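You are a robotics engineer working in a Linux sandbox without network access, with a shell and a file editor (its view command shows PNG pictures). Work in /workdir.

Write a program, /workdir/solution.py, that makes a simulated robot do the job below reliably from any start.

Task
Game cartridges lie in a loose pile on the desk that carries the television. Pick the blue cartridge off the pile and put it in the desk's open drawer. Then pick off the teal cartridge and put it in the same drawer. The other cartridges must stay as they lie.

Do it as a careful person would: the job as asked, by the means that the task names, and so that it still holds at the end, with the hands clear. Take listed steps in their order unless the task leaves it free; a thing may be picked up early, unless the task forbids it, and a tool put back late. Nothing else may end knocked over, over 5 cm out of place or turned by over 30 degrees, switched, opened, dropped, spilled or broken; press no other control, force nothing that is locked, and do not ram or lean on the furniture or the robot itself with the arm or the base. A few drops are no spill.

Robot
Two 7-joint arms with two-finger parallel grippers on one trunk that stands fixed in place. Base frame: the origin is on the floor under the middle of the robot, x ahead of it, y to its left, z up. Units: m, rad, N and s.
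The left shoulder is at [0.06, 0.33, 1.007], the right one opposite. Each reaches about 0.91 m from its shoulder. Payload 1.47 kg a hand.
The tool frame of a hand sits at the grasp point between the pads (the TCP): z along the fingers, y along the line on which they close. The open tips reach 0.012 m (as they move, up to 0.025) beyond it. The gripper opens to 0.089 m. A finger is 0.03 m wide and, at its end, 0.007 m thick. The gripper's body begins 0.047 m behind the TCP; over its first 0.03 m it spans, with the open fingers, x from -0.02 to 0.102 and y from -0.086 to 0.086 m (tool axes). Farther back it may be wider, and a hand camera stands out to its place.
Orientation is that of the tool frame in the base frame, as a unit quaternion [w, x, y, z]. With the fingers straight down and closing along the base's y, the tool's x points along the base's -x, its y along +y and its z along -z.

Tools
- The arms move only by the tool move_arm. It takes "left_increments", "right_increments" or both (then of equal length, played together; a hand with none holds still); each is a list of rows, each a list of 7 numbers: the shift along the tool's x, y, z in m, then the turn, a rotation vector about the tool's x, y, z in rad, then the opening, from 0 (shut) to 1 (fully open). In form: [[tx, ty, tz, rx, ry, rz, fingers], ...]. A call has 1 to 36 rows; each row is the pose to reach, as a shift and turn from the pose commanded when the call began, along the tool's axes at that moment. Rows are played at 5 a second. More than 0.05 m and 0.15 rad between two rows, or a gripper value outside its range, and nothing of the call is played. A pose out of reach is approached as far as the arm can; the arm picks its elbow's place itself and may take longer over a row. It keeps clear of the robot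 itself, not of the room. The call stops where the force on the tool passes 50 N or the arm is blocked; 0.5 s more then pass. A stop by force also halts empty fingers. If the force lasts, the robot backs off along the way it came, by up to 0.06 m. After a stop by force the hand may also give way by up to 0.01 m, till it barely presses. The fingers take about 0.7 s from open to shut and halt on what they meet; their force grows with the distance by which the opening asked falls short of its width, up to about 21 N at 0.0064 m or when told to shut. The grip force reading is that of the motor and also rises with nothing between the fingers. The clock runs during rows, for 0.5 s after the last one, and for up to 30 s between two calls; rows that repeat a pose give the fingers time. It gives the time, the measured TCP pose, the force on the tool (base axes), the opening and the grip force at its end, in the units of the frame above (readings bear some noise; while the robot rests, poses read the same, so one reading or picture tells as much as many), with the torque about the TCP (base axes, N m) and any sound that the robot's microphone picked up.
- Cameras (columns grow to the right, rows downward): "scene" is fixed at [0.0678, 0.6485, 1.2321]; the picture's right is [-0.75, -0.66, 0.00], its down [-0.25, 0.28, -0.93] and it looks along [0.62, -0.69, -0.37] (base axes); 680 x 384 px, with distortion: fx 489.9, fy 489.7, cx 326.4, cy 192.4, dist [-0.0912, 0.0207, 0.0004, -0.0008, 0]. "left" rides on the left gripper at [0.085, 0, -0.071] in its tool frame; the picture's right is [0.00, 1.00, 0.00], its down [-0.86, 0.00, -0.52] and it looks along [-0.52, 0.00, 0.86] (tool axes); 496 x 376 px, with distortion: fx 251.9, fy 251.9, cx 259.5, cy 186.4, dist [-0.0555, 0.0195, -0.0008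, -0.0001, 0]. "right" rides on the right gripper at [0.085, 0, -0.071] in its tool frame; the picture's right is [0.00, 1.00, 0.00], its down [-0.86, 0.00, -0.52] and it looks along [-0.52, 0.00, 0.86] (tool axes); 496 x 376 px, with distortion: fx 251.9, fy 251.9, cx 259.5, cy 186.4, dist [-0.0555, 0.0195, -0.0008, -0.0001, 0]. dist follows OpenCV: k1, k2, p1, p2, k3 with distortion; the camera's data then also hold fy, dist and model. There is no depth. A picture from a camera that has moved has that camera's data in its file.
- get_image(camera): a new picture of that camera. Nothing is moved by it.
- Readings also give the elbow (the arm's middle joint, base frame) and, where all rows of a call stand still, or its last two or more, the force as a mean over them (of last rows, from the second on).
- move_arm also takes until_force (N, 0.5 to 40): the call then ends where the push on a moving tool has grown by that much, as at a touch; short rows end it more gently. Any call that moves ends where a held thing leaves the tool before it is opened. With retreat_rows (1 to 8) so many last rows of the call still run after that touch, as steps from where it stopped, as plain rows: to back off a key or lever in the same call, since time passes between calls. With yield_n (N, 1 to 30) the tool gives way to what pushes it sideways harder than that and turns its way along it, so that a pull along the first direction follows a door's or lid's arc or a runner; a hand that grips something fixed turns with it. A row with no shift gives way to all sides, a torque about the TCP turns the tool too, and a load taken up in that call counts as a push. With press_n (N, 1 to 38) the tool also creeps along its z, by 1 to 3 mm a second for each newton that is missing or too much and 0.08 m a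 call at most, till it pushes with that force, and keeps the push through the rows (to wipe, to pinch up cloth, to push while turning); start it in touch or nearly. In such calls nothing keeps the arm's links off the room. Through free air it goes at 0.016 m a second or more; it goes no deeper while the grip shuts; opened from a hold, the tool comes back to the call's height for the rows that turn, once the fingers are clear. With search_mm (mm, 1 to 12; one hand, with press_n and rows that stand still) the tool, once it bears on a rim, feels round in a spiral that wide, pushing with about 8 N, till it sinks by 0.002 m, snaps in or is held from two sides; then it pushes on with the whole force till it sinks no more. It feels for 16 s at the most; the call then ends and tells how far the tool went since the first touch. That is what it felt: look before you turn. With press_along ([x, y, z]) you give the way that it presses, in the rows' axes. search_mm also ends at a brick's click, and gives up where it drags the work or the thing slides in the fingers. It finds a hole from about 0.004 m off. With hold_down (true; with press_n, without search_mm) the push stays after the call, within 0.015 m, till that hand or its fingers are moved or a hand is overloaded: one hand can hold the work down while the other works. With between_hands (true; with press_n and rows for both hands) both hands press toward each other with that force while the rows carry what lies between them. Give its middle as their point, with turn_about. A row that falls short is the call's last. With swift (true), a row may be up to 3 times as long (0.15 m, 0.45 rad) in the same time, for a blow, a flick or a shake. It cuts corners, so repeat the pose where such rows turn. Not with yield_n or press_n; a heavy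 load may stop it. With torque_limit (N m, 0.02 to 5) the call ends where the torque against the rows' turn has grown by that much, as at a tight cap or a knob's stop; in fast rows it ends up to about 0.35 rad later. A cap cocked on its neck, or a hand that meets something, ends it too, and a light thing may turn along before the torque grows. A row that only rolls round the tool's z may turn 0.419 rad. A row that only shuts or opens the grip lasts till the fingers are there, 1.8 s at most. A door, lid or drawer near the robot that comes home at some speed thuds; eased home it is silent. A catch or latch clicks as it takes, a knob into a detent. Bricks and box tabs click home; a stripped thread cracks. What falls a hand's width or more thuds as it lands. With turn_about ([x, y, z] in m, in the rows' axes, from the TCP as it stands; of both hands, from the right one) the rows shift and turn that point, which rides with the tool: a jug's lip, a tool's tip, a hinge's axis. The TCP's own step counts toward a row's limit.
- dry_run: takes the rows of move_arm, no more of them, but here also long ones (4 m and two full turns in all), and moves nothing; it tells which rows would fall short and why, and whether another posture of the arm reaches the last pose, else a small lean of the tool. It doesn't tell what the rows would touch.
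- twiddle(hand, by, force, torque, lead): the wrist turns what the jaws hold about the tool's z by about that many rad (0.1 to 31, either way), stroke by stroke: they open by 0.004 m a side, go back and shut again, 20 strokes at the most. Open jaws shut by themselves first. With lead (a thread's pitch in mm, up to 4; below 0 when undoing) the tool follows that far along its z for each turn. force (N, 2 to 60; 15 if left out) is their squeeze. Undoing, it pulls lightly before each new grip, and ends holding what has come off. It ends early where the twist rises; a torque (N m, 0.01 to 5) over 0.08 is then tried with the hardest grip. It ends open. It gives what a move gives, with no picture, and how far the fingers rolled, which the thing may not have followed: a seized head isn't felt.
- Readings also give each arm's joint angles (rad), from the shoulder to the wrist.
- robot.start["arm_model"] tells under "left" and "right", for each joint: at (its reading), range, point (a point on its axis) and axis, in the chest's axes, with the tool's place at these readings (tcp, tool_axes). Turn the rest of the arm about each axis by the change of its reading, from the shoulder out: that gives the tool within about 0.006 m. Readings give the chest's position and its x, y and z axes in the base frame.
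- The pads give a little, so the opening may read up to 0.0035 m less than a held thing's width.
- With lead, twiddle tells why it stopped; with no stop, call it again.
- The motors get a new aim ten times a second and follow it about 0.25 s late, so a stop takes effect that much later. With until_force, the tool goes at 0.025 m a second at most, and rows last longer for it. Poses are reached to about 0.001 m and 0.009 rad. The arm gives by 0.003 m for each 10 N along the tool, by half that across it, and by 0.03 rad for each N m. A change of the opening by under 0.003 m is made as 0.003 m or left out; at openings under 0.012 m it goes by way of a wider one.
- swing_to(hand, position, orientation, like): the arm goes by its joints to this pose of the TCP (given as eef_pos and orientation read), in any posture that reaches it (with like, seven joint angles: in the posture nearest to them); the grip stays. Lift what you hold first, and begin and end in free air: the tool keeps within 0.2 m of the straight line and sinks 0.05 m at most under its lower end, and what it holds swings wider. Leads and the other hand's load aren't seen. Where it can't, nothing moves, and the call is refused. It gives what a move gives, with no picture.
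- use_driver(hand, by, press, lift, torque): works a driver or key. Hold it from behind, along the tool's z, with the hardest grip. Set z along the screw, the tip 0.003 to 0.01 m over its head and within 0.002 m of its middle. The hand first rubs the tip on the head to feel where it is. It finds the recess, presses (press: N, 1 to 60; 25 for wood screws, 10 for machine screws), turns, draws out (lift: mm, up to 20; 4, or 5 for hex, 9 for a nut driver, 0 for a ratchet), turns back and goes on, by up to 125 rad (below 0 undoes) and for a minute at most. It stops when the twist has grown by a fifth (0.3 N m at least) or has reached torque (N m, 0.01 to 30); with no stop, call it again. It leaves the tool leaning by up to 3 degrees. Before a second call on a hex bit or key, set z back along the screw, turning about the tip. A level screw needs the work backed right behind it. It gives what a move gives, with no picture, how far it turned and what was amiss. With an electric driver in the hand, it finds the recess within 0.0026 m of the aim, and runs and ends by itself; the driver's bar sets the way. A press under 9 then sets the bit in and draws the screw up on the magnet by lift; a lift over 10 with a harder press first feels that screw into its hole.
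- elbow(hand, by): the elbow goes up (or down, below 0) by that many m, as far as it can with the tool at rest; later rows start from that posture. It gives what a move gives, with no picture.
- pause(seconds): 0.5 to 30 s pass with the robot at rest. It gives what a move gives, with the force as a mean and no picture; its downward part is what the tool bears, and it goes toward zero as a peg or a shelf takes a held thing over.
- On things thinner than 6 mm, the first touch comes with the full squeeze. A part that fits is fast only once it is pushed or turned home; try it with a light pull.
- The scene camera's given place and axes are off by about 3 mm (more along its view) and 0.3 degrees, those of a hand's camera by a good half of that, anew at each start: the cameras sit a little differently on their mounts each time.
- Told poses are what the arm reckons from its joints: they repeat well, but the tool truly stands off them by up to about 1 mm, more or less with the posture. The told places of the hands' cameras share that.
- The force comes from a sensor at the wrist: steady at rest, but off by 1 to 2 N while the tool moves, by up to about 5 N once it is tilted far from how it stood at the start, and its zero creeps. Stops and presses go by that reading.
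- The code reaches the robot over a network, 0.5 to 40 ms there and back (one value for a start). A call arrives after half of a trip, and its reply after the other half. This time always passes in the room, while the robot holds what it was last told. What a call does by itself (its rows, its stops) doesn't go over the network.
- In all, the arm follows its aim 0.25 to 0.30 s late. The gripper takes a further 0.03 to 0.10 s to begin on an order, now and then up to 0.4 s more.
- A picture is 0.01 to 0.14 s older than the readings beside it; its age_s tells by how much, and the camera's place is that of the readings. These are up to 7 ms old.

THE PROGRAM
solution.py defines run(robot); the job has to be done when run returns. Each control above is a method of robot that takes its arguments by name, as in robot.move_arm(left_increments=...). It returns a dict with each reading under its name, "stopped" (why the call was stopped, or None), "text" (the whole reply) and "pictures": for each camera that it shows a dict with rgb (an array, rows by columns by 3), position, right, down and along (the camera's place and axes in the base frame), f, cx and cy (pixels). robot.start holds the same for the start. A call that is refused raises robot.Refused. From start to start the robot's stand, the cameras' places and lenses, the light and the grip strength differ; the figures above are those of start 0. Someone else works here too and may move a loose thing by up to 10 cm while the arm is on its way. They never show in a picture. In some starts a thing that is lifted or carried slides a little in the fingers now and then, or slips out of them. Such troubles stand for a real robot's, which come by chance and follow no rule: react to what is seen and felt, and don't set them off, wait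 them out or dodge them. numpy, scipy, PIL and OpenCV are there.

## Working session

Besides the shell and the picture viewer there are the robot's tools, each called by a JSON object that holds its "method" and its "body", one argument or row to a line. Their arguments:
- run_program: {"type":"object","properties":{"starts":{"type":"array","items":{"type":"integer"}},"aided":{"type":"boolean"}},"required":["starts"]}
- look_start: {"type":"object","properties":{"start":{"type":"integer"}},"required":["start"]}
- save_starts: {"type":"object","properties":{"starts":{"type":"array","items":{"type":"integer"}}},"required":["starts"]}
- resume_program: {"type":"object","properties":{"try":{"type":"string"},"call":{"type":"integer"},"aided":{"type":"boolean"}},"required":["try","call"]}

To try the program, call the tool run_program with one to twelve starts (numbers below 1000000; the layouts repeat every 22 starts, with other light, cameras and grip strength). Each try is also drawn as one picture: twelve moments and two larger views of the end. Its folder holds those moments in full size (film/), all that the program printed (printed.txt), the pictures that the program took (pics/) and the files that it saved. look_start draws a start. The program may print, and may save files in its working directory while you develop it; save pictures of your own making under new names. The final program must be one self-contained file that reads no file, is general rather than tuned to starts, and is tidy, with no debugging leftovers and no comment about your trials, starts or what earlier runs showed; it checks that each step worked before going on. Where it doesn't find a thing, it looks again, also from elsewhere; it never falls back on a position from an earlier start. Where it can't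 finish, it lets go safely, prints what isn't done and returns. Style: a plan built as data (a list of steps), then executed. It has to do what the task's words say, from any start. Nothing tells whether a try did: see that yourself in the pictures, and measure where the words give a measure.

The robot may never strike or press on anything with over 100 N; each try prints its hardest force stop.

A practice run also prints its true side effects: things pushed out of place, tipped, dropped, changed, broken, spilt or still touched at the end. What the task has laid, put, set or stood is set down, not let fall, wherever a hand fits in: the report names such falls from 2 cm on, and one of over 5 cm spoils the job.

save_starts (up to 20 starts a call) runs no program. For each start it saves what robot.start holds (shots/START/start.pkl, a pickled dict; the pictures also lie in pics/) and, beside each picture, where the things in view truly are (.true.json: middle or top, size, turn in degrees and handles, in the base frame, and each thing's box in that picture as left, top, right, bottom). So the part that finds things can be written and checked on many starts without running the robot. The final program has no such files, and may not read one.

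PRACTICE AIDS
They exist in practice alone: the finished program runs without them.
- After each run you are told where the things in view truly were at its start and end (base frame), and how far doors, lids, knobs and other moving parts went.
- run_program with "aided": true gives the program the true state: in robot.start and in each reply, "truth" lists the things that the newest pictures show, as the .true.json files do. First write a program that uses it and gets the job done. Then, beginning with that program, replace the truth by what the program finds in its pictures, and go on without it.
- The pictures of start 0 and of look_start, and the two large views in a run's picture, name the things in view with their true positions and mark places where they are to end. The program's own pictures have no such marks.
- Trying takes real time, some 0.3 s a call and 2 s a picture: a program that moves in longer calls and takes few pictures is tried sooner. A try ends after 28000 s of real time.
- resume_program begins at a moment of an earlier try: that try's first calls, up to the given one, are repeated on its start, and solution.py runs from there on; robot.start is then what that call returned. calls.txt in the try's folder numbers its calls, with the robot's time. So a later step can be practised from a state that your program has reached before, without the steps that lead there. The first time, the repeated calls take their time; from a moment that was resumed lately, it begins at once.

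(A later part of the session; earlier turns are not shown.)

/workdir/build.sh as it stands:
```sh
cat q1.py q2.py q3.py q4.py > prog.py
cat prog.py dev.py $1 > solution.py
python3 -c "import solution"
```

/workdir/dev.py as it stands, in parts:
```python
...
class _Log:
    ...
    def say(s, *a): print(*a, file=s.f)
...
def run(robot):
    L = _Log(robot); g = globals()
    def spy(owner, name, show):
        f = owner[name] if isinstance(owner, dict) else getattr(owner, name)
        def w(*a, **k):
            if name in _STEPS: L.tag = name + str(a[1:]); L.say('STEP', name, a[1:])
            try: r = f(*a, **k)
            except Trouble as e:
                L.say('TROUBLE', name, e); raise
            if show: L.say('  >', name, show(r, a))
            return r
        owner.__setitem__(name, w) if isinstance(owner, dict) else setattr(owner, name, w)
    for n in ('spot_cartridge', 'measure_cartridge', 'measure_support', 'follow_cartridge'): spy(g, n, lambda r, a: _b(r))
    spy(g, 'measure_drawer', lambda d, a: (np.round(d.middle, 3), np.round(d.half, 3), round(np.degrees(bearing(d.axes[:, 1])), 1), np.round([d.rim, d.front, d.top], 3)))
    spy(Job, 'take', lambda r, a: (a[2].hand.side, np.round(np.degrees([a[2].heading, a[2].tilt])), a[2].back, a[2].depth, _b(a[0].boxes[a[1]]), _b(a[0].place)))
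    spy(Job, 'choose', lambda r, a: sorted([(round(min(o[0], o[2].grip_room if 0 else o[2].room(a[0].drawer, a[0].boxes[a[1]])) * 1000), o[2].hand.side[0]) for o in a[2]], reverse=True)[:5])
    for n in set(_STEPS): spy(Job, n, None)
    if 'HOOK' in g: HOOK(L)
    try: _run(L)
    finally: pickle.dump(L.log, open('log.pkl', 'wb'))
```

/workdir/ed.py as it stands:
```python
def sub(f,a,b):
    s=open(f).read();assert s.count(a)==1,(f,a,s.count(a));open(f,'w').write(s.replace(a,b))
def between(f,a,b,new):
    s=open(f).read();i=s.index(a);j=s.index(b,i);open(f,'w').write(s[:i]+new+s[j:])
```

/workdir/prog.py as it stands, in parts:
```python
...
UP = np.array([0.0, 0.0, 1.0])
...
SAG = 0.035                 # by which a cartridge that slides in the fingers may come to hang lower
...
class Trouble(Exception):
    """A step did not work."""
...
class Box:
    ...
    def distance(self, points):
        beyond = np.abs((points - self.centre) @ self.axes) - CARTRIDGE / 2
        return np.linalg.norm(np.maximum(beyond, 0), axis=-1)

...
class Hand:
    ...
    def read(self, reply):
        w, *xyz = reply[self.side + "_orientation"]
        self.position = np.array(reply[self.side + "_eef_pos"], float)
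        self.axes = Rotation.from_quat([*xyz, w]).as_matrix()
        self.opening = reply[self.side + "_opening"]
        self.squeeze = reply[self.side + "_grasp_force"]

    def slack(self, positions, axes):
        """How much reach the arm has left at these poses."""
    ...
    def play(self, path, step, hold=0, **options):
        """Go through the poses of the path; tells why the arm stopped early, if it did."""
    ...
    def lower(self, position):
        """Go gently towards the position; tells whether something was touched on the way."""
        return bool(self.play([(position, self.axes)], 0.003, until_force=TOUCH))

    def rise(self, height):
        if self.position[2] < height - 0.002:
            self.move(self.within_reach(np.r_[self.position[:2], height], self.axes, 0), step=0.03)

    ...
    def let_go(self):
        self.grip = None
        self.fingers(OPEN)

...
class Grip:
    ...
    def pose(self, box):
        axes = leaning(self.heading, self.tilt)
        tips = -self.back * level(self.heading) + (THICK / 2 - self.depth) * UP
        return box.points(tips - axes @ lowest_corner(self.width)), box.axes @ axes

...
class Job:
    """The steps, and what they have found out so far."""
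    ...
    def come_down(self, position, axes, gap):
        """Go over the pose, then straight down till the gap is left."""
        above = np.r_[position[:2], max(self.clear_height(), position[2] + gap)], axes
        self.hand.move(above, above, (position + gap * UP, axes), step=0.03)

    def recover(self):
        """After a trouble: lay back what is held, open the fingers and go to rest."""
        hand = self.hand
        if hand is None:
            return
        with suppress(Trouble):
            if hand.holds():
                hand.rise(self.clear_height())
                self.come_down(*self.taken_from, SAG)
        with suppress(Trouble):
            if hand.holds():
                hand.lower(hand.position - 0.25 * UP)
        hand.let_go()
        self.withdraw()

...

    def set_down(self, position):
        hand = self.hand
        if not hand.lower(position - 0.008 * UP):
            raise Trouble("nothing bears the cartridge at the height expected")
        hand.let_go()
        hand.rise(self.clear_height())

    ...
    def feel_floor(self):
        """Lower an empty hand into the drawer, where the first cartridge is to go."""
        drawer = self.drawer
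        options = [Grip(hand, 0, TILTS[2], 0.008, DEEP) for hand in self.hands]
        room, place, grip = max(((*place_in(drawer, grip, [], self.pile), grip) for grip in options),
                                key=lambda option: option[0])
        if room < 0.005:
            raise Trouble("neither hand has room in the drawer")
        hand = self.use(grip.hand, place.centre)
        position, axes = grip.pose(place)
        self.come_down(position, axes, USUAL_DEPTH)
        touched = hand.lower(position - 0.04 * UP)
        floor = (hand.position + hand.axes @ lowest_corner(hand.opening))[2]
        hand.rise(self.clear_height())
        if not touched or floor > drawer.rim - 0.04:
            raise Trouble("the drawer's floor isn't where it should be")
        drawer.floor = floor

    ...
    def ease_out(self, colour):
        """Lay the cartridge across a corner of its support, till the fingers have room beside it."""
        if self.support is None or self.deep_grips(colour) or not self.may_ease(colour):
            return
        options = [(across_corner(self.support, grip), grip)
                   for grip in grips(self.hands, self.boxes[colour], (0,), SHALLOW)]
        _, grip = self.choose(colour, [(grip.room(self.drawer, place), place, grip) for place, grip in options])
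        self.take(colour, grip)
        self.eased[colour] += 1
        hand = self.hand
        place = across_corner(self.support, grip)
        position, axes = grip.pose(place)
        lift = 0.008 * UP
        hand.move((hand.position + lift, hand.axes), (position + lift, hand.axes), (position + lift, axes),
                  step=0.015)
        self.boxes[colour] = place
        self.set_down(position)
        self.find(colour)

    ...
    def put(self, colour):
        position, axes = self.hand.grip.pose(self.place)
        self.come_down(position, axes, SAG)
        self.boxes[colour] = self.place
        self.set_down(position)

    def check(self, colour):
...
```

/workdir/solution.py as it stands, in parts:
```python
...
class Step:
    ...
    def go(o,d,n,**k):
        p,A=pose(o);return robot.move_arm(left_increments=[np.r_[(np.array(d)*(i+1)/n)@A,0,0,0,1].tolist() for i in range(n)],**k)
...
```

```bash
cd /workdir && cat > e43.py <<'EOF'
from ed import *
sub('q3.py','''        self.squeeze = reply[self.side + "_grasp_force"]
''','''        self.squeeze = reply[self.side + "_grasp_force"]
        self.load = np.array([reply[self.side + "_wrist_force"], reply[self.side + "_wrist_torque"]])
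''')
sub('q3.py','''    def rise(self, height):
''','''    def borne_at(self, free_load):
        """Press down lightly; gives the point nearest to the TCP on the line of the force that answers."""
        self.play([(self.position, self.axes)], 1, hold=7, press_n=3, press_along=(-UP @ self.axes).tolist())
        force, torque = self.load - free_load
        return self.position + np.cross(force, torque) / max(force @ force, 1)

    def rise(self, height):
''')
between('q4.py','    def set_down(self, position):','        hand.let_go()','''    def set_down(self, colour, place):
        """Lower the cartridge till it is borne, which is early if it has slid in the fingers, and let go."""
        hand, free_load = self.hand, self.hand.load
        position, _ = hand.grip.pose(place)
        self.boxes[colour] = place
        if not hand.lower(position - 0.008 * UP):
            raise Trouble("nothing bears the cartridge at the height expected")
        early = hand.position - position
        if early[2] > 0.012 and place.distance(hand.borne_at(free_load) - early) > 0.04:
            self.drawer.half -= 0.006
            raise Trouble("the hand meets the drawer before the cartridge is down")
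''')
sub('q4.py','''        self.boxes[colour] = place
        self.set_down(position)
        self.find''','''        self.set_down(colour, place)
        self.find''')
sub('q4.py','''        position, axes = self.hand.grip.pose(self.place)
        self.come_down(position, axes, SAG)
        self.boxes[colour] = self.place
        self.set_down(position)
''','''        self.come_down(*self.hand.grip.pose(self.place), SAG)
        self.set_down(colour, self.place)
''')
sub('q4.py','if not touched or floor > drawer.rim - 0.04:','if not touched or floor > drawer.floor + 0.028:')
sub('dev.py',"    for n in set(_STEPS): spy(Job, n, None)","    spy(Hand, 'borne_at', lambda r, a: np.round((r - a[0].position) @ a[0].axes, 3))\n    for n in set(_STEPS): spy(Job, n, None)")
EOF
python3 e43.py; cat > hook2.py <<'EOF'

def HOOK(L):
    f=Job.feel_floor
    def ff(job):
        f(job);d=job.drawer
        if d.middle[0]<.7: d.front=.70;L.say('SCENARIO low front')
        else: d.floor-=.02;L.say('SCENARIO low floor')
    Job.feel_floor=ff
EOF
sh build.sh hook2.py; awk 'length>118' prog.py
```

```text
(no output)
```

{"method": "run_program", "body": {
  "starts": [111,48,46,49],
  "aided": true
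}}

```text
start 111: the program ran to its end; ended at 279 s after 160 calls; force stops 0; side effects: none; picture: runs/020_start111/film.png
truly, at the start (base frame, m): game cartridge middle [0.737, -0.02, 0.83], turned -45.0 degrees; near maple desk drawer compartment top [0.698, 0.192, 0.678], turned -132.0 degrees; game cartridge middle [0.732, -0.024, 0.818], turned -45.0 degrees; game cartridge middle [0.794, 0.023, 0.818], turned -45.0 degrees; near maple desk drawer middle [0.677, 0.214, 0.699], slid to 0.28 (shut 0.0, open 0.28)
truly, at the end (base frame, m): game cartridge middle [0.737, 0.323, 0.684], turned -51.0 degrees; near maple desk drawer compartment top [0.698, 0.192, 0.678], turned -132.0 degrees; game cartridge middle [0.67, 0.245, 0.684], turned -51.0 degrees; game cartridge middle [0.794, 0.023, 0.818], turned -45.0 degrees
truly, parts that move: near maple desk drawer slides from 0 (shut) to 280 (open) mm: 280 at the start, 280 to 280 on the way, 280 at the end; television source button slides from 0 (shut) to 3 (open) mm: -0 at the start, -0 to -0 on the way, -0 at the end; television power button slides from 0 (shut) to 3 (open) mm: -0 at the start, -0 to -0 on the way, -0 at the end
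Could not put the blue cartridge in the drawer: the hand meets the drawer before the cartridge is down.
Both cartridges lie in the drawer.

start 48: the program ran to its end; ended at 398 s after 219 calls; force stops 1, the hardest at 50 N; side effects: none; picture: runs/020_start48/film.png
truly, at the start (base frame, m): game cartridge middle [0.737, -0.019, 0.83], turned -45.0 degrees; near maple desk drawer compartment top [0.698, 0.192, 0.678], turned -132.0 degrees; game cartridge middle [0.732, -0.024, 0.818], turned -45.0 degrees; game cartridge middle [0.794, 0.023, 0.818], turned -45.0 degrees; near maple desk drawer middle [0.677, 0.214, 0.699], slid to 0.28 (shut 0.0, open 0.28); game cartridge middle [0.734, -0.037, 0.806], turned -45.0 degrees
truly, at the end (base frame, m): game cartridge middle [0.741, 0.317, 0.684], turned -52.0 degrees; near maple desk drawer compartment top [0.7, 0.191, 0.678], turned -132.0 degrees; game cartridge middle [0.681, 0.242, 0.684], turned -51.0 degrees; game cartridge middle [0.794, 0.023, 0.818], turned -45.0 degrees; alarm clock hour button middle [0.492, -0.725, 0.938], slid to -0.0 (shut 0.0, open 0.003); alarm clock minute button middle [0.463, -0.753, 0.938], slid to -0.0 (shut 0.0, open 0.003)
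truly, parts that move: near maple desk drawer slides from 0 (shut) to 280 (open) mm: 280 at the start, 278 to 280 on the way, 278 at the end; alarm clock hour button slides from 0 (shut) to 3 (open) mm: -0 at the start, -0 to -0 on the way, -0 at the end; alarm clock minute button slides from 0 (shut) to 3 (open) mm: -0 at the start, -0 to -0 on the way, -0 at the end; television source button slides from 0 (shut) to 3 (open) mm: -0 at the start, -0 to -0 on the way, -0 at the end; television power button slides from 0 (shut) to 3 (open) mm: -0 at the start, -0 to -0 on the way, -0 at the end
Could not put the blue cartridge in the drawer: the hand meets the drawer before the cartridge is down.
Could not put the teal cartridge in the drawer: the left hand didn't get where it should: stopped in row 20 (left hand): the force on the tool passed its limit at 50 N (the readings are from after the stop); the commanded pose is now the measured one.
Could not put the teal cartridge in the drawer: the hand meets the drawer before the cartridge is down.
Both cartridges lie in the drawer.

start 46: the program ran to its end; ended at 212 s after 127 calls; force stops 0; side effects: none; picture: runs/020_start46/film.png
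truly, at the start (base frame, m): game cartridge middle [0.772, -0.055, 0.83], turned -45.0 degrees; near maple desk drawer compartment top [0.733, 0.157, 0.678], turned -132.0 degrees; game cartridge middle [0.768, -0.059, 0.818], turned -45.0 degrees; game cartridge middle [0.829, -0.012, 0.818], turned -45.0 degrees; game cartridge middle [0.769, -0.072, 0.806], turned -45.0 degrees
truly, at the end (base frame, m): game cartridge middle [0.8, 0.268, 0.684], turned -44.0 degrees; near maple desk drawer compartment top [0.733, 0.157, 0.678], turned -132.0 degrees; game cartridge middle [0.733, 0.194, 0.684], turned -43.0 degrees; game cartridge middle [0.829, -0.012, 0.818], turned -45.0 degrees
truly, parts that move: near maple desk drawer slides from 0 (shut) to 280 (open) mm: 280 at the start, 280 to 280 on the way, 280 at the end; television source button slides from 0 (shut) to 3 (open) mm: -0 at the start, -0 to -0 on the way, -0 at the end; television power button slides from 0 (shut) to 3 (open) mm: -0 at the start, -0 to -0 on the way, -0 at the end
Both cartridges lie in the drawer.

start 49: the program ran to its end; ended at 216 s after 127 calls; force stops 0; side effects: none; picture: runs/020_start49/film.png
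truly, at the start (base frame, m): game cartridge middle [0.772, -0.055, 0.83], turned -45.0 degrees; near maple desk drawer compartment top [0.733, 0.157, 0.678], turned -132.0 degrees; game cartridge middle [0.768, -0.059, 0.818], turned -45.0 degrees; game cartridge middle [0.829, -0.012, 0.818], turned -45.0 degrees; game cartridge middle [0.769, -0.072, 0.806], turned -45.0 degrees; near maple desk drawer middle [0.713, 0.179, 0.699], slid to 0.28 (shut 0.0, open 0.28)
truly, at the end (base frame, m): game cartridge middle [0.799, 0.271, 0.684], turned -44.0 degrees; near maple desk drawer compartment top [0.733, 0.157, 0.678], turned -132.0 degrees; game cartridge middle [0.738, 0.204, 0.684], turned -44.0 degrees; game cartridge middle [0.829, -0.012, 0.818], turned -45.0 degrees
truly, parts that move: near maple desk drawer slides from 0 (shut) to 280 (open) mm: 280 at the start, 280 to 280 on the way, 280 at the end; alarm clock hour button slides from 0 (shut) to 3 (open) mm: -0 at the start, -0 to -0 on the way, -0 at the end; television source button slides from 0 (shut) to 3 (open) mm: -0 at the start, -0 to -0 on the way, -0 at the end; television power button slides from 0 (shut) to 3 (open) mm: -0 at the start, -0 to -0 on the way, -0 at the end
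Both cartridges lie in the drawer.
```

```bash
cd /workdir && python3 summ.py '020_*'; grep -E "SCENARIO|borne_at |measure_drawer|put/set_down/lower|put/come_down" runs/020_*/log.txt | sed 's/runs\/020_//; s/log.txt://' | cut -c1-150
```

```text
020_start111 r/h0/t40/b0/d8 l/h0/t40/b8/d18 l/h0/t40/b8/d18 r/h0/t40/b0/d8 l/h0/t48/b8/d18 | F9.5 fall [7, 1] others [0, 1, 0, 0] q6min -0.3
020_start46 r/h0/t40/b0/d8 l/h0/t44/b8/d18 r/h0/t40/b0/d8 l/h0/t40/b8/d18 | F4.0 fall [5, 7] others [0, 0, 0, 0] q6min -0.2
020_start48 r/h0/t40/b0/d8 l/h0/t48/b8/d18 l/h0/t48/b8/d18 r/h0/t40/b0/d8 l/h0/t40/b8/d18 l/h0/t40/b8/d18 l/h0/t48/b8/d18 | F8.1 fall [6, 6] others [0, 0, 0, 0] q6min -0.3
020_start49 r/h0/t40/b0/d8 l/h0/t40/b8/d18 r/h0/t40/b0/d8 l/h0/t48/b8/d18 | F3.9 fall [6, 6] others [0, 0, 0, 0] q6min -0.2
start111/  > measure_drawer (array([0.679, 0.208, 0.   ]), array([0.191, 0.108]), np.float64(-41.7), array([0.746, 0.761, 0.8  ]))
start111/SCENARIO low front
start111/  l put/come_down t103.9 [0.7311, 0.3253, 0.7371] op 0.0698 19.9 F [0.2, 0.1, -0.4] q [0.8, 1.1, -0.8, 1.8, 0.3, 0.1, 0.8] cpu 0.0 
start111/  l put/set_down/lower t106.1 [0.7317, 0.3249, 0.7185] op 0.0698 19.6 F [0.1, -0.2, -0.1] q [0.8, 1.1, -0.8, 1.8, 0.3, 0.1, 0.8] cpu 0.0 stop
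start111/  l put/set_down/borne_at t108.3 [0.7318, 0.3248, 0.7175] op 0.0698 20.1 F [0.6, -0.1, 2.4] q [0.8, 1.1, -0.8, 1.7, 0.3, 0.1, 0.8] cpu 0.0 
start111/  > borne_at [-0.011 -0.079 -0.026]
start111/  l put/come_down t170.2 [0.7307, 0.3167, 0.7362] op 0.0698 19.6 F [-0.1, 0.0, -0.8] q [0.8, 1.1, -0.8, 1.8, 0.3, 0.1, 0.8] cpu 0.0 
start111/  l put/set_down/lower t173.5 [0.7312, 0.3176, 0.702] op 0.0698 20.0 F [0.2, -0.1, 0.2] q [0.8, 1.2, -0.7, 1.7, 0.3, 0.1, 0.9] cpu 0.0 stoppe
start111/  l put/come_down t252.9 [0.6616, 0.2406, 0.7357] op 0.0698 19.9 F [0.3, -0.1, -0.2] q [1.2, 1.2, -1.0, 2.0, 0.4, 0.1, 1.1] cpu 0.0 
start111/  l put/set_down/lower t256.3 [0.6627, 0.2391, 0.7018] op 0.0698 19.5 F [0.4, -0.1, 0.6] q [1.2, 1.3, -0.9, 2.0, 0.4, 0.0, 1.1] cpu 0.0 stopp
start46/  > measure_drawer (array([0.717, 0.175, 0.   ]), array([0.187, 0.106]), np.float64(-42.0), array([0.751, 0.766, 0.801]))
start46/SCENARIO low floor
start46/  l put/come_down t99.5 [0.7948, 0.2618, 0.7174] op 0.0701 27.9 F [0.9, 0.0, -0.9] q [0.8, 1.4, -0.9, 1.3, 0.3, 0.5, 1.2] cpu 0.0 
start46/  l put/set_down/lower t101.5 [0.7948, 0.2617, 0.7021] op 0.0701 28.0 F [0.8, 0.3, 0.0] q [0.8, 1.4, -0.9, 1.2, 0.3, 0.5, 1.2] cpu 0.0 stopped
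start46/  l put/set_down/borne_at t103.7 [0.7947, 0.2617, 0.7021] op 0.0701 27.6 F [1.0, -0.4, 2.6] q [0.8, 1.4, -0.9, 1.2, 0.3, 0.5, 1.2] cpu 0.0 
start46/  > borne_at [-0.005 -0.008 -0.005]
start46/  l put/come_down t185.6 [0.7272, 0.1887, 0.7166] op 0.0701 27.6 F [0.5, 0.1, -0.6] q [1.0, 1.3, -0.9, 1.5, 0.3, 0.5, 1.2] cpu 0.0 
start46/  l put/set_down/lower t187.6 [0.7286, 0.1887, 0.7024] op 0.0701 28.1 F [0.1, 0.2, 0.5] q [1.0, 1.3, -0.9, 1.5, 0.3, 0.5, 1.2] cpu 0.0 stopped
start46/  l put/set_down/borne_at t189.7 [0.7282, 0.1891, 0.7024] op 0.0701 27.9 F [-0.6, 0.6, 3.9] q [1.0, 1.3, -0.9, 1.5, 0.3, 0.5, 1.2] cpu 0.0 
start46/  > borne_at [-0.004 -0.016  0.002]
start48/  > measure_drawer (array([0.682, 0.208, 0.   ]), array([0.187, 0.106]), np.float64(-41.8), array([0.752, 0.767, 0.8  ]))
start48/SCENARIO low front
start48/  l put/come_down t105.3 [0.732, 0.3194, 0.7371] op 0.07 27.6 F [0.8, 2.2, -1.7] q [0.9, 1.2, -0.9, 1.8, 0.3, 0.0, 1.0] cpu 0.0 
start48/  l put/set_down/lower t107.8 [0.7322, 0.3174, 0.7141] op 0.07 27.7 F [2.3, 0.8, -3.0] q [0.9, 1.3, -0.9, 1.8, 0.4, 0.0, 1.0] cpu 0.0 stopped 
start48/  l put/set_down/borne_at t109.9 [0.7318, 0.318, 0.7038] op 0.07 27.9 F [3.7, -0.3, 0.4] q [0.9, 1.3, -0.9, 1.8, 0.4, 0.0, 1.0] cpu 0.0 
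start48/  > borne_at [ 0.02  -0.031 -0.079]
start48/  l put/come_down t171.9 [0.7313, 0.3096, 0.7355] op 0.07 27.9 F [0.6, 2.2, -1.7] q [0.9, 1.2, -0.9, 1.8, 0.4, 0.0, 1.0] cpu 0.0 
start48/  l put/set_down/lower t175.2 [0.7324, 0.3103, 0.7014] op 0.07 27.8 F [1.1, 2.1, -1.0] q [0.9, 1.3, -0.9, 1.7, 0.4, 0.0, 1.0] cpu 0.0 stopped 
start48/  l put/come_down t256.8 [0.6553, 0.2589, 0.739] op 0.07 27.8 F [2.1, 1.8, 1.3] q [-0.7, 0.9, 0.8, 2.1, 0.1, -0.1, -1.1] cpu 0.0 stopped in ro
start48/  l put/come_down t305.1 [0.6563, 0.2588, 0.7381] op 0.07 27.7 F [-1.6, 2.9, 7.4] q [-0.7, 0.9, 0.8, 2.1, -0.0, -0.1, -1.0] cpu 0.0 
start48/  l put/set_down/lower t306.1 [0.6558, 0.259, 0.7376] op 0.07 27.4 F [-0.7, 2.9, 3.2] q [-0.7, 0.9, 0.8, 2.1, -0.0, -0.1, -1.0] cpu 0.0 stoppe
start48/  l put/set_down/borne_at t308.2 [0.6558, 0.2583, 0.7389] op 0.07 28.0 F [0.1, 2.9, 2.4] q [-0.7, 0.9, 0.8, 2.1, -0.0, -0.1, -1.0] cpu 0.0 
start48/  > borne_at [-0.076  0.006 -0.035]
start48/  l put/come_down t371.6 [0.6725, 0.2351, 0.7366] op 0.07 27.7 F [0.7, 2.4, -1.9] q [1.2, 1.2, -1.0, 2.0, 0.4, 0.1, 1.1] cpu 0.0 
start48/  l put/set_down/lower t375.0 [0.6726, 0.2347, 0.7014] op 0.07 27.7 F [1.2, 1.7, -0.9] q [1.2, 1.3, -0.9, 1.9, 0.4, 0.1, 1.1] cpu 0.0 stopped 
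start49/  > measure_drawer (array([0.714, 0.173, 0.   ]), array([0.187, 0.107]), np.float64(-41.8), array([0.754, 0.769, 0.801]))
start49/SCENARIO low floor
start49/  l put/come_down t104.7 [0.7913, 0.2631, 0.7167] op 0.07 28.1 F [-0.4, 0.1, -0.2] q [0.8, 1.4, -0.9, 1.3, 0.4, 0.5, 1.1] cpu 0.0 
start49/  l put/set_down/lower t106.7 [0.7921, 0.2619, 0.7022] op 0.07 27.5 F [-0.2, 0.2, 0.6] q [0.8, 1.4, -0.9, 1.2, 0.4, 0.5, 1.1] cpu 0.0 stopped 
start49/  l put/set_down/borne_at t108.8 [0.7926, 0.2621, 0.7022] op 0.07 28.2 F [0.8, -0.7, 3.8] q [0.8, 1.4, -0.9, 1.2, 0.4, 0.5, 1.1] cpu 0.0 
start49/  > borne_at [-0.001 -0.018 -0.009]
start49/  l put/come_down t190.4 [0.7285, 0.1936, 0.7169] op 0.07 28.4 F [-0.4, -0.1, -0.2] q [1.1, 1.4, -1.0, 1.5, 0.4, 0.5, 1.3] cpu 0.0 
start49/  l put/set_down/lower t192.4 [0.7295, 0.1937, 0.7018] op 0.07 28.2 F [-0.2, 0.0, 0.4] q [1.1, 1.5, -1.0, 1.5, 0.4, 0.5, 1.3] cpu 0.0 stopped 
start49/  l put/set_down/borne_at t194.6 [0.7295, 0.1937, 0.7017] op 0.07 27.8 F [-1.2, 0.3, 2.7] q [1.1, 1.5, -1.0, 1.5, 0.4, 0.5, 1.3] cpu 0.0 
start49/  > borne_at [ 0.013  0.031 -0.001]
```

```bash
cd /workdir && sh build.sh && cp prog.py solution.py && python3 -c "import solution" && md5sum solution.py && wc -l solution.py && grep -n -i -E "truth|trial|debug|open\(|pickle|HOOK" solution.py; awk 'length>118' solution.py; cp solution.py v21.py
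```

```text
b20480cce8f10f59664b3f6606c7d80c  solution.py
1024 solution.py
```

{"method": "run_program", "body": {
  "starts": [132,133,134,135,136,137,138,139,140,141,142,143]
}}

```text
start 132: the program ran to its end; ended at 210 s after 125 calls; force stops 0; side effects: none; picture: runs/021_start132/film.png
truly, at the start (base frame, m): game cartridge middle [0.843, -0.055, 0.83], turned -45.0 degrees; near maple desk drawer compartment top [0.804, 0.157, 0.678], turned -132.0 degrees; game cartridge middle [0.838, -0.059, 0.818], turned -45.0 degrees; game cartridge middle [0.9, -0.012, 0.818], turned -45.0 degrees
truly, at the end (base frame, m): game cartridge middle [0.874, 0.251, 0.684], turned -62.0 degrees; near maple desk drawer compartment top [0.804, 0.157, 0.678], turned -132.0 degrees; game cartridge middle [0.766, 0.123, 0.684], turned -75.0 degrees; game cartridge middle [0.9, -0.012, 0.818], turned -45.0 degrees
truly, parts that move: near maple desk drawer slides from 0 (shut) to 280 (open) mm: 280 at the start, 280 to 280 on the way, 280 at the end; television source button slides from 0 (shut) to 3 (open) mm: -0 at the start, -0 to -0 on the way, -0 at the end; television power button slides from 0 (shut) to 3 (open) mm: -0 at the start, -0 to -0 on the way, -0 at the end
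Both cartridges lie in the drawer.

start 133: the program ran to its end; ended at 214 s after 126 calls; force stops 0; side effects: none; picture: runs/021_start133/film.png
truly, at the start (base frame, m): game cartridge middle [0.737, -0.02, 0.83], turned -45.0 degrees; near maple desk drawer compartment top [0.698, 0.192, 0.678], turned -132.0 degrees; game cartridge middle [0.732, -0.024, 0.818], turned -45.0 degrees; game cartridge middle [0.794, 0.023, 0.818], turned -45.0 degrees
truly, at the end (base frame, m): game cartridge middle [0.759, 0.306, 0.684], turned -41.0 degrees; near maple desk drawer compartment top [0.698, 0.192, 0.678], turned -132.0 degrees; game cartridge middle [0.694, 0.233, 0.684], turned -41.0 degrees; game cartridge middle [0.794, 0.023, 0.818], turned -45.0 degrees
truly, parts that move: near maple desk drawer slides from 0 (shut) to 280 (open) mm: 280 at the start, 280 to 280 on the way, 280 at the end; television source button slides from 0 (shut) to 3 (open) mm: -0 at the start, -0 to -0 on the way, -0 at the end; television power button slides from 0 (shut) to 3 (open) mm: -0 at the start, -0 to -0 on the way, -0 at the end
Both cartridges lie in the drawer.

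start 134: the program ran to its end; ended at 213 s after 125 calls; force stops 0; side effects: none; picture: runs/021_start134/film.png
truly, at the start (base frame, m): game cartridge middle [0.772, -0.055, 0.83], turned -45.0 degrees; near maple desk drawer compartment top [0.733, 0.157, 0.678], turned -132.0 degrees; game cartridge middle [0.768, -0.059, 0.818], turned -45.0 degrees; game cartridge middle [0.829, -0.012, 0.818], turned -45.0 degrees; near maple desk drawer middle [0.713, 0.179, 0.699], slid to 0.28 (shut 0.0, open 0.28); game cartridge middle [0.769, -0.072, 0.806], turned -45.0 degrees
truly, at the end (base frame, m): game cartridge middle [0.8, 0.27, 0.684], turned -43.0 degrees; near maple desk drawer compartment top [0.733, 0.157, 0.678], turned -132.0 degrees; game cartridge middle [0.741, 0.204, 0.684], turned -44.0 degrees; game cartridge middle [0.829, -0.012, 0.818], turned -45.0 degrees
truly, parts that move: near maple desk drawer slides from 0 (shut) to 280 (open) mm: 280 at the start, 280 to 280 on the way, 280 at the end; television source button slides from 0 (shut) to 3 (open) mm: -0 at the start, -0 to -0 on the way, -0 at the end; television power button slides from 0 (shut) to 3 (open) mm: -0 at the start, -0 to -0 on the way, -0 at the end
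Both cartridges lie in the drawer.

start 135: the program ran to its end; ended at 210 s after 125 calls; force stops 0; side effects: none; picture: runs/021_start135/film.png
truly, at the start (base frame, m): game cartridge middle [0.843, -0.055, 0.83], turned -45.0 degrees; near maple desk drawer compartment top [0.804, 0.157, 0.678], turned -132.0 degrees; game cartridge middle [0.838, -0.059, 0.818], turned -45.0 degrees; game cartridge middle [0.9, -0.012, 0.818], turned -45.0 degrees
truly, at the end (base frame, m): game cartridge middle [0.873, 0.249, 0.684], turned -63.0 degrees; near maple desk drawer compartment top [0.804, 0.157, 0.678], turned -132.0 degrees; game cartridge middle [0.795, 0.184, 0.684], turned -42.0 degrees; game cartridge middle [0.9, -0.012, 0.818], turned -45.0 degrees
truly, parts that move: near maple desk drawer slides from 0 (shut) to 280 (open) mm: 280 at the start, 280 to 280 on the way, 280 at the end; television source button slides from 0 (shut) to 3 (open) mm: -0 at the start, -0 to -0 on the way, -0 at the end; television power button slides from 0 (shut) to 3 (open) mm: -0 at the start, -0 to -0 on the way, -0 at the end
Both cartridges lie in the drawer.

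start 136: the program ran to its end; ended at 217 s after 126 calls; force stops 0; side effects: none; picture: runs/021_start136/film.png
truly, at the start (base frame, m): game cartridge middle [0.737, -0.019, 0.83], turned -45.0 degrees; near maple desk drawer compartment top [0.698, 0.192, 0.678], turned -132.0 degrees; game cartridge middle [0.732, -0.024, 0.818], turned -45.0 degrees; game cartridge middle [0.794, 0.023, 0.818], turned -45.0 degrees; game cartridge middle [0.734, -0.037, 0.806], turned -45.0 degrees
truly, at the end (base frame, m): game cartridge middle [0.762, 0.308, 0.684], turned -41.0 degrees; near maple desk drawer compartment top [0.698, 0.192, 0.678], turned -132.0 degrees; game cartridge middle [0.703, 0.241, 0.684], turned -40.0 degrees; game cartridge middle [0.794, 0.023, 0.818], turned -45.0 degrees
truly, parts that move: near maple desk drawer slides from 0 (shut) to 280 (open) mm: 280 at the start, 280 to 280 on the way, 280 at the end; television source button slides from 0 (shut) to 3 (open) mm: -0 at the start, -0 to -0 on the way, -0 at the end; television power button slides from 0 (shut) to 3 (open) mm: -0 at the start, -0 to -0 on the way, -0 at the end
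Could not ease the teal cartridge out: the cartridge is no longer between the fingers.
Both cartridges lie in the drawer.

start 137: the program ran to its end; ended at 214 s after 125 calls; force stops 0; side effects: none; picture: runs/021_start137/film.png
truly, at the start (base frame, m): game cartridge middle [0.772, -0.055, 0.83], turned -45.0 degrees; near maple desk drawer compartment top [0.734, 0.156, 0.678], turned -132.0 degrees; game cartridge middle [0.768, -0.06, 0.818], turned -45.0 degrees; game cartridge middle [0.829, -0.012, 0.818], turned -45.0 degrees
truly, at the end (base frame, m): game cartridge middle [0.798, 0.269, 0.684], turned -44.0 degrees; near maple desk drawer compartment top [0.734, 0.156, 0.678], turned -132.0 degrees; game cartridge middle [0.738, 0.201, 0.684], turned -45.0 degrees; game cartridge middle [0.83, -0.012, 0.818], turned -45.0 degrees
truly, parts that move: near maple desk drawer slides from 0 (shut) to 280 (open) mm: 280 at the start, 280 to 280 on the way, 280 at the end; television source button slides from 0 (shut) to 3 (open) mm: -0 at the start, -0 to -0 on the way, -0 at the end; television power button slides from 0 (shut) to 3 (open) mm: -0 at the start, -0 to -0 on the way, -0 at the end
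Both cartridges lie in the drawer.

start 138: the program ran to its end; ended at 213 s after 125 calls; force stops 0; side effects: none; picture: runs/021_start138/film.png
truly, at the start (base frame, m): game cartridge middle [0.843, -0.055, 0.83], turned -45.0 degrees; near maple desk drawer compartment top [0.804, 0.157, 0.678], turned -132.0 degrees; game cartridge middle [0.838, -0.059, 0.818], turned -45.0 degrees; game cartridge middle [0.9, -0.012, 0.818], turned -45.0 degrees
truly, at the end (base frame, m): game cartridge middle [0.872, 0.252, 0.684], turned -52.0 degrees; near maple desk drawer compartment top [0.804, 0.157, 0.678], turned -132.0 degrees; game cartridge middle [0.799, 0.184, 0.684], turned -42.0 degrees; game cartridge middle [0.9, -0.012, 0.818], turned -45.0 degrees
truly, parts that move: near maple desk drawer slides from 0 (shut) to 280 (open) mm: 280 at the start, 280 to 280 on the way, 280 at the end; television source button slides from 0 (shut) to 3 (open) mm: -0 at the start, -0 to -0 on the way, -0 at the end; television power button slides from 0 (shut) to 3 (open) mm: -0 at the start, -0 to -0 on the way, -0 at the end
Both cartridges lie in the drawer.

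start 139: the program ran to its end; ended at 215 s after 125 calls; force stops 0; side effects: none; picture: runs/021_start139/film.png
truly, at the start (base frame, m): game cartridge middle [0.737, -0.02, 0.83], turned -45.0 degrees; near maple desk drawer compartment top [0.698, 0.192, 0.678], turned -132.0 degrees; game cartridge middle [0.732, -0.024, 0.818], turned -45.0 degrees; game cartridge middle [0.794, 0.023, 0.818], turned -45.0 degrees; game cartridge middle [0.734, -0.037, 0.806], turned -45.0 degrees
truly, at the end (base frame, m): game cartridge middle [0.76, 0.309, 0.684], turned -42.0 degrees; near maple desk drawer compartment top [0.698, 0.192, 0.678], turned -132.0 degrees; game cartridge middle [0.694, 0.234, 0.684], turned -42.0 degrees; game cartridge middle [0.794, 0.023, 0.818], turned -45.0 degrees; alarm clock hour button middle [0.491, -0.725, 0.938], slid to -0.0 (shut 0.0, open 0.003); alarm clock minute button middle [0.463, -0.753, 0.938], slid to -0.0 (shut 0.0, open 0.003)
truly, parts that move: alarm clock hour button slides from 0 (shut) to 3 (open) mm: -0 at the start, -0 to -0 on the way, -0 at the end; alarm clock minute button slides from 0 (shut) to 3 (open) mm: -0 at the start, -0 to -0 on the way, -0 at the end; near maple desk drawer slides from 0 (shut) to 280 (open) mm: 280 at the start, 280 to 280 on the way, 280 at the end; television source button slides from 0 (shut) to 3 (open) mm: -0 at the start, -0 to -0 on the way, -0 at the end; television power button slides from 0 (shut) to 3 (open) mm: -0 at the start, -0 to -0 on the way, -0 at the end
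Both cartridges lie in the drawer.

start 140: the program ran to its end; ended at 263 s after 163 calls; force stops 0; side effects: my cartridge was dropped, not set down; game cartridge was let fall 17 cm into its place; picture: runs/021_start140/film.png
truly, at the start (base frame, m): game cartridge middle [0.772, -0.055, 0.83], turned -45.0 degrees; near maple desk drawer compartment top [0.733, 0.157, 0.678], turned -132.0 degrees; game cartridge middle [0.768, -0.059, 0.818], turned -45.0 degrees; game cartridge middle [0.829, -0.012, 0.818], turned -45.0 degrees; game cartridge middle [0.769, -0.072, 0.806], turned -45.0 degrees
truly, at the end (base frame, m): game cartridge middle [0.767, 0.176, 0.684], turned 51.0 degrees; near maple desk drawer compartment top [0.733, 0.157, 0.678], turned -132.0 degrees; game cartridge middle [0.8, 0.273, 0.684], turned -44.0 degrees; game cartridge middle [0.829, -0.012, 0.818], turned -45.0 degrees
truly, parts that move: near maple desk drawer slides from 0 (shut) to 280 (open) mm: 280 at the start, 280 to 280 on the way, 280 at the end; television source button slides from 0 (shut) to 3 (open) mm: -0 at the start, -0 to -0 on the way, -0 at the end; television power button slides from 0 (shut) to 3 (open) mm: -0 at the start, -0 to -0 on the way, -0 at the end
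Could not ease the blue cartridge out: the cartridge is no longer between the fingers.
Could not put the blue cartridge in the drawer: the cartridge is no longer between the fingers.
Both cartridges lie in the drawer.

start 141: the program ran to its end; ended at 210 s after 125 calls; force stops 0; side effects: none; picture: runs/021_start141/film.png
truly, at the start (base frame, m): game cartridge middle [0.772, -0.055, 0.83], turned -45.0 degrees; near maple desk drawer compartment top [0.733, 0.157, 0.678], turned -132.0 degrees; game cartridge middle [0.768, -0.059, 0.818], turned -45.0 degrees; game cartridge middle [0.829, -0.012, 0.818], turned -45.0 degrees; game cartridge middle [0.769, -0.072, 0.806], turned -45.0 degrees; near maple desk drawer middle [0.713, 0.179, 0.699], slid to 0.28 (shut 0.0, open 0.28)
truly, at the end (base frame, m): game cartridge middle [0.798, 0.27, 0.684], turned -44.0 degrees; near maple desk drawer compartment top [0.733, 0.157, 0.678], turned -132.0 degrees; game cartridge middle [0.733, 0.195, 0.684], turned -45.0 degrees; game cartridge middle [0.829, -0.012, 0.818], turned -45.0 degrees
truly, parts that move: near maple desk drawer slides from 0 (shut) to 280 (open) mm: 280 at the start, 280 to 280 on the way, 280 at the end; television source button slides from 0 (shut) to 3 (open) mm: -0 at the start, -0 to -0 on the way, -0 at the end; television power button slides from 0 (shut) to 3 (open) mm: -0 at the start, -0 to -0 on the way, -0 at the end
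Both cartridges lie in the drawer.

start 142: the program ran to its end; ended at 208 s after 125 calls; force stops 0; side effects: none; picture: runs/021_start142/film.png
truly, at the start (base frame, m): game cartridge middle [0.772, -0.055, 0.83], turned -45.0 degrees; near maple desk drawer compartment top [0.733, 0.157, 0.678], turned -132.0 degrees; game cartridge middle [0.768, -0.059, 0.818], turned -45.0 degrees; game cartridge middle [0.829, -0.012, 0.818], turned -45.0 degrees; game cartridge middle [0.769, -0.072, 0.806], turned -45.0 degrees
truly, at the end (base frame, m): game cartridge middle [0.798, 0.267, 0.684], turned -44.0 degrees; near maple desk drawer compartment top [0.733, 0.157, 0.678], turned -132.0 degrees; game cartridge middle [0.731, 0.194, 0.684], turned -43.0 degrees; game cartridge middle [0.829, -0.012, 0.818], turned -45.0 degrees
truly, parts that move: near maple desk drawer slides from 0 (shut) to 280 (open) mm: 280 at the start, 280 to 280 on the way, 280 at the end; television source button slides from 0 (shut) to 3 (open) mm: -0 at the start, -0 to -0 on the way, -0 at the end; television power button slides from 0 (shut) to 3 (open) mm: -0 at the start, -0 to -0 on the way, -0 at the end
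Both cartridges lie in the drawer.

start 143: the program ran to its end; ended at 215 s after 125 calls; force stops 0; side effects: none; picture: runs/021_start143/film.png
truly, at the start (base frame, m): game cartridge middle [0.772, -0.055, 0.83], turned -45.0 degrees; near maple desk drawer compartment top [0.733, 0.157, 0.678], turned -132.0 degrees; game cartridge middle [0.768, -0.059, 0.818], turned -45.0 degrees; game cartridge middle [0.829, -0.012, 0.818], turned -45.0 degrees; game cartridge middle [0.769, -0.072, 0.806], turned -45.0 degrees
truly, at the end (base frame, m): game cartridge middle [0.801, 0.264, 0.684], turned -44.0 degrees; near maple desk drawer compartment top [0.733, 0.157, 0.678], turned -132.0 degrees; game cartridge middle [0.74, 0.195, 0.684], turned -43.0 degrees; game cartridge middle [0.829, -0.012, 0.818], turned -45.0 degrees
truly, parts that move: near maple desk drawer slides from 0 (shut) to 280 (open) mm: 280 at the start, 280 to 280 on the way, 280 at the end; television source button slides from 0 (shut) to 3 (open) mm: -0 at the start, -0 to -0 on the way, -0 at the end; television power button slides from 0 (shut) to 3 (open) mm: -0 at the start, -0 to -0 on the way, -0 at the end
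Both cartridges lie in the drawer.
```

View /workdir/runs/021_start140/film.png

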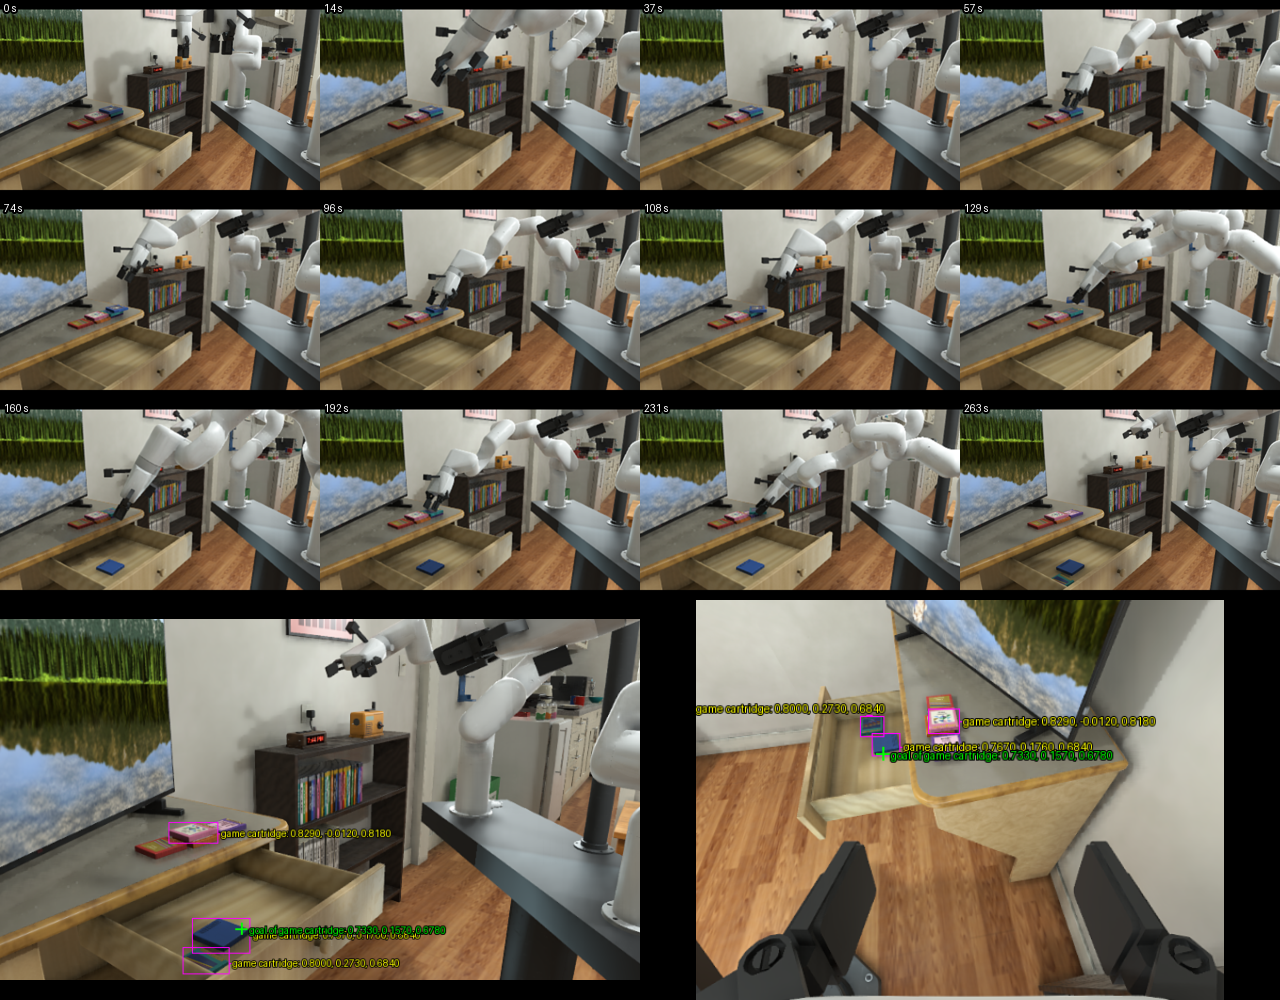

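```bash
cd /workdir; sed -n 25,105p runs/021_start140/calls.txt | tr '\n' ';'; echo; ls runs/021_start140/pics/*.png | xargs -n1 basename | tr '\n' ' '; cat slides.py; sh build.sh
```

```text
25 45.0 s move_arm;26 45.0 s get_image;27 51.7 s move_arm;28 51.7 s get_image;29 53.7 s move_arm;30 54.9 s move_arm;31 56.9 s move_arm;32 58.0 s move_arm;33 60.0 s move_arm;34 61.1 s move_arm;35 62.5 s move_arm;36 62.5 s get_image;37 64.5 s move_arm;38 66.2 s move_arm;39 67.9 s move_arm;40 69.7 s move_arm;41 71.8 s swing_to;42 74.3 s swing_to;43 75.8 s move_arm;44 75.8 s get_image;45 77.4 s move_arm;46 77.4 s get_image;47 78.8 s move_arm;48 78.8 s get_image;49 85.0 s move_arm;50 85.0 s get_image;51 87.0 s move_arm;52 88.1 s move_arm;53 90.1 s move_arm;54 91.2 s move_arm;55 93.2 s move_arm;56 94.3 s move_arm;57 95.7 s move_arm;58 95.7 s get_image;59 97.5 s move_arm;60 100.1 s move_arm;61 101.4 s move_arm;62 103.2 s move_arm;63 104.3 s move_arm;64 106.1 s move_arm;65 106.1 s get_image;66 107.7 s move_arm;67 107.7 s get_image;68 109.0 s move_arm;69 109.0 s get_image;70 115.5 s move_arm;71 117.7 s swing_to;72 120.0 s swing_to;73 122.6 s move_arm;74 122.6 s get_image;75 123.8 s move_arm;76 125.8 s move_arm;77 125.8 s get_image;78 127.8 s move_arm;79 129.3 s move_arm;80 131.5 s move_arm;81 133.5 s move_arm;82 135.0 s move_arm;83 138.5 s swing_to;84 140.9 s swing_to;85 142.4 s move_arm;86 142.4 s get_image;87 144.0 s move_arm;88 144.0 s get_image;89 145.4 s move_arm;90 145.4 s get_image;91 150.2 s move_arm;92 152.4 s swing_to;93 155.5 s swing_to;94 157.2 s move_arm;95 157.2 s get_image;96 159.6 s move_arm;97 159.6 s get_image;98 161.0 s move_arm;99 161.0 s get_image;100 164.1 s move_arm;101 164.1 s get_image;102 165.7 s move_arm;103 165.7 s get_image;104 167.0 s move_arm;105 167.0 s get_image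;
000_left.png 000_right.png 000_scene.png 006_scene.png 007_left.png 008_right.png 012_left.png 014_left.png 016_left.png 028_right.png 030_right.png 032_right.png 035_right.png 045_right.png 055_right.png 057_right.png 059_right.png 062_right.png 072_right.png 080_right.png 083_right.png 085_right.png 092_left.png 095_left.png 106_right.png 108_right.png 110_right.png 116_left.png 119_left.png 121_left.png 123_left.png 125_left.png 127_left.png 133_right.png 135_right.png 138_right.png 140_right.png 149_right.png 157_right.png 159_right.png 161_right.png 167_left.png 170_left.png 180_left.png 182_left.png 184_left.png 186_left.png 188_left.png 190_left.png import sys,re,glob,numpy as np
for run in sorted(r for p in sys.argv[1:] for r in glob.glob('runs/'+p)):
    L=open(run+'/log.txt').read().splitlines();T=None;out=[];ref=None
    for i,l in enumerate(L):
        if 'TRUE' in l:T=eval(l.split('TRUE')[1])
        m=re.match(r'  \w (pick/take/shut/fingers|pick|put/come_down|put/set_down/lower) t\S+ (\[.*?\]) op (\S+)',l)
        if m:
            if 'TRUE' in L[i+1]:T=eval(L[i+1].split('TRUE')[1])
            p=np.array(eval(m[2]));c,y,t=min(T[:2],key=lambda a:np.linalg.norm(np.array(a[0])-p))
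            d=1000*(c[2]-p[2]);h=1000*np.hypot(c[0]-p[0],c[1]-p[1])
            if m[1].endswith('fingers'):ref=d,h,t;out.append('|')
            elif float(m[3])<.065:out.append('LOST')
            else:out.append('%d,%d/%d'%(round(d-ref[0]),round(h-ref[1]),t-ref[2]))
    s=' '.join(out)
    if re.search(r'-([3-9]|\d\d)|LOST',s):print(run[5:],s)
```

{"method": "run_program", "body": {
  "starts": [140],
  "aided": true
}}

```text
start 140: the program ran to its end; ended at 210 s after 125 calls; force stops 0; side effects: none; picture: runs/022_start140/film.png
truly, at the start (base frame, m): game cartridge middle [0.772, -0.055, 0.83], turned -45.0 degrees; near maple desk drawer compartment top [0.733, 0.157, 0.678], turned -132.0 degrees; game cartridge middle [0.768, -0.059, 0.818], turned -45.0 degrees; game cartridge middle [0.829, -0.012, 0.818], turned -45.0 degrees; game cartridge middle [0.769, -0.072, 0.806], turned -45.0 degrees
truly, at the end (base frame, m): game cartridge middle [0.802, 0.272, 0.684], turned -44.0 degrees; near maple desk drawer compartment top [0.733, 0.157, 0.678], turned -132.0 degrees; game cartridge middle [0.741, 0.204, 0.684], turned -44.0 degrees; game cartridge middle [0.829, -0.012, 0.818], turned -45.0 degrees
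truly, parts that move: near maple desk drawer slides from 0 (shut) to 280 (open) mm: 280 at the start, 280 to 280 on the way, 280 at the end; television source button slides from 0 (shut) to 3 (open) mm: -0 at the start, -0 to -0 on the way, -0 at the end; television power button slides from 0 (shut) to 3 (open) mm: -0 at the start, -0 to -0 on the way, -0 at the end
Both cartridges lie in the drawer.
```

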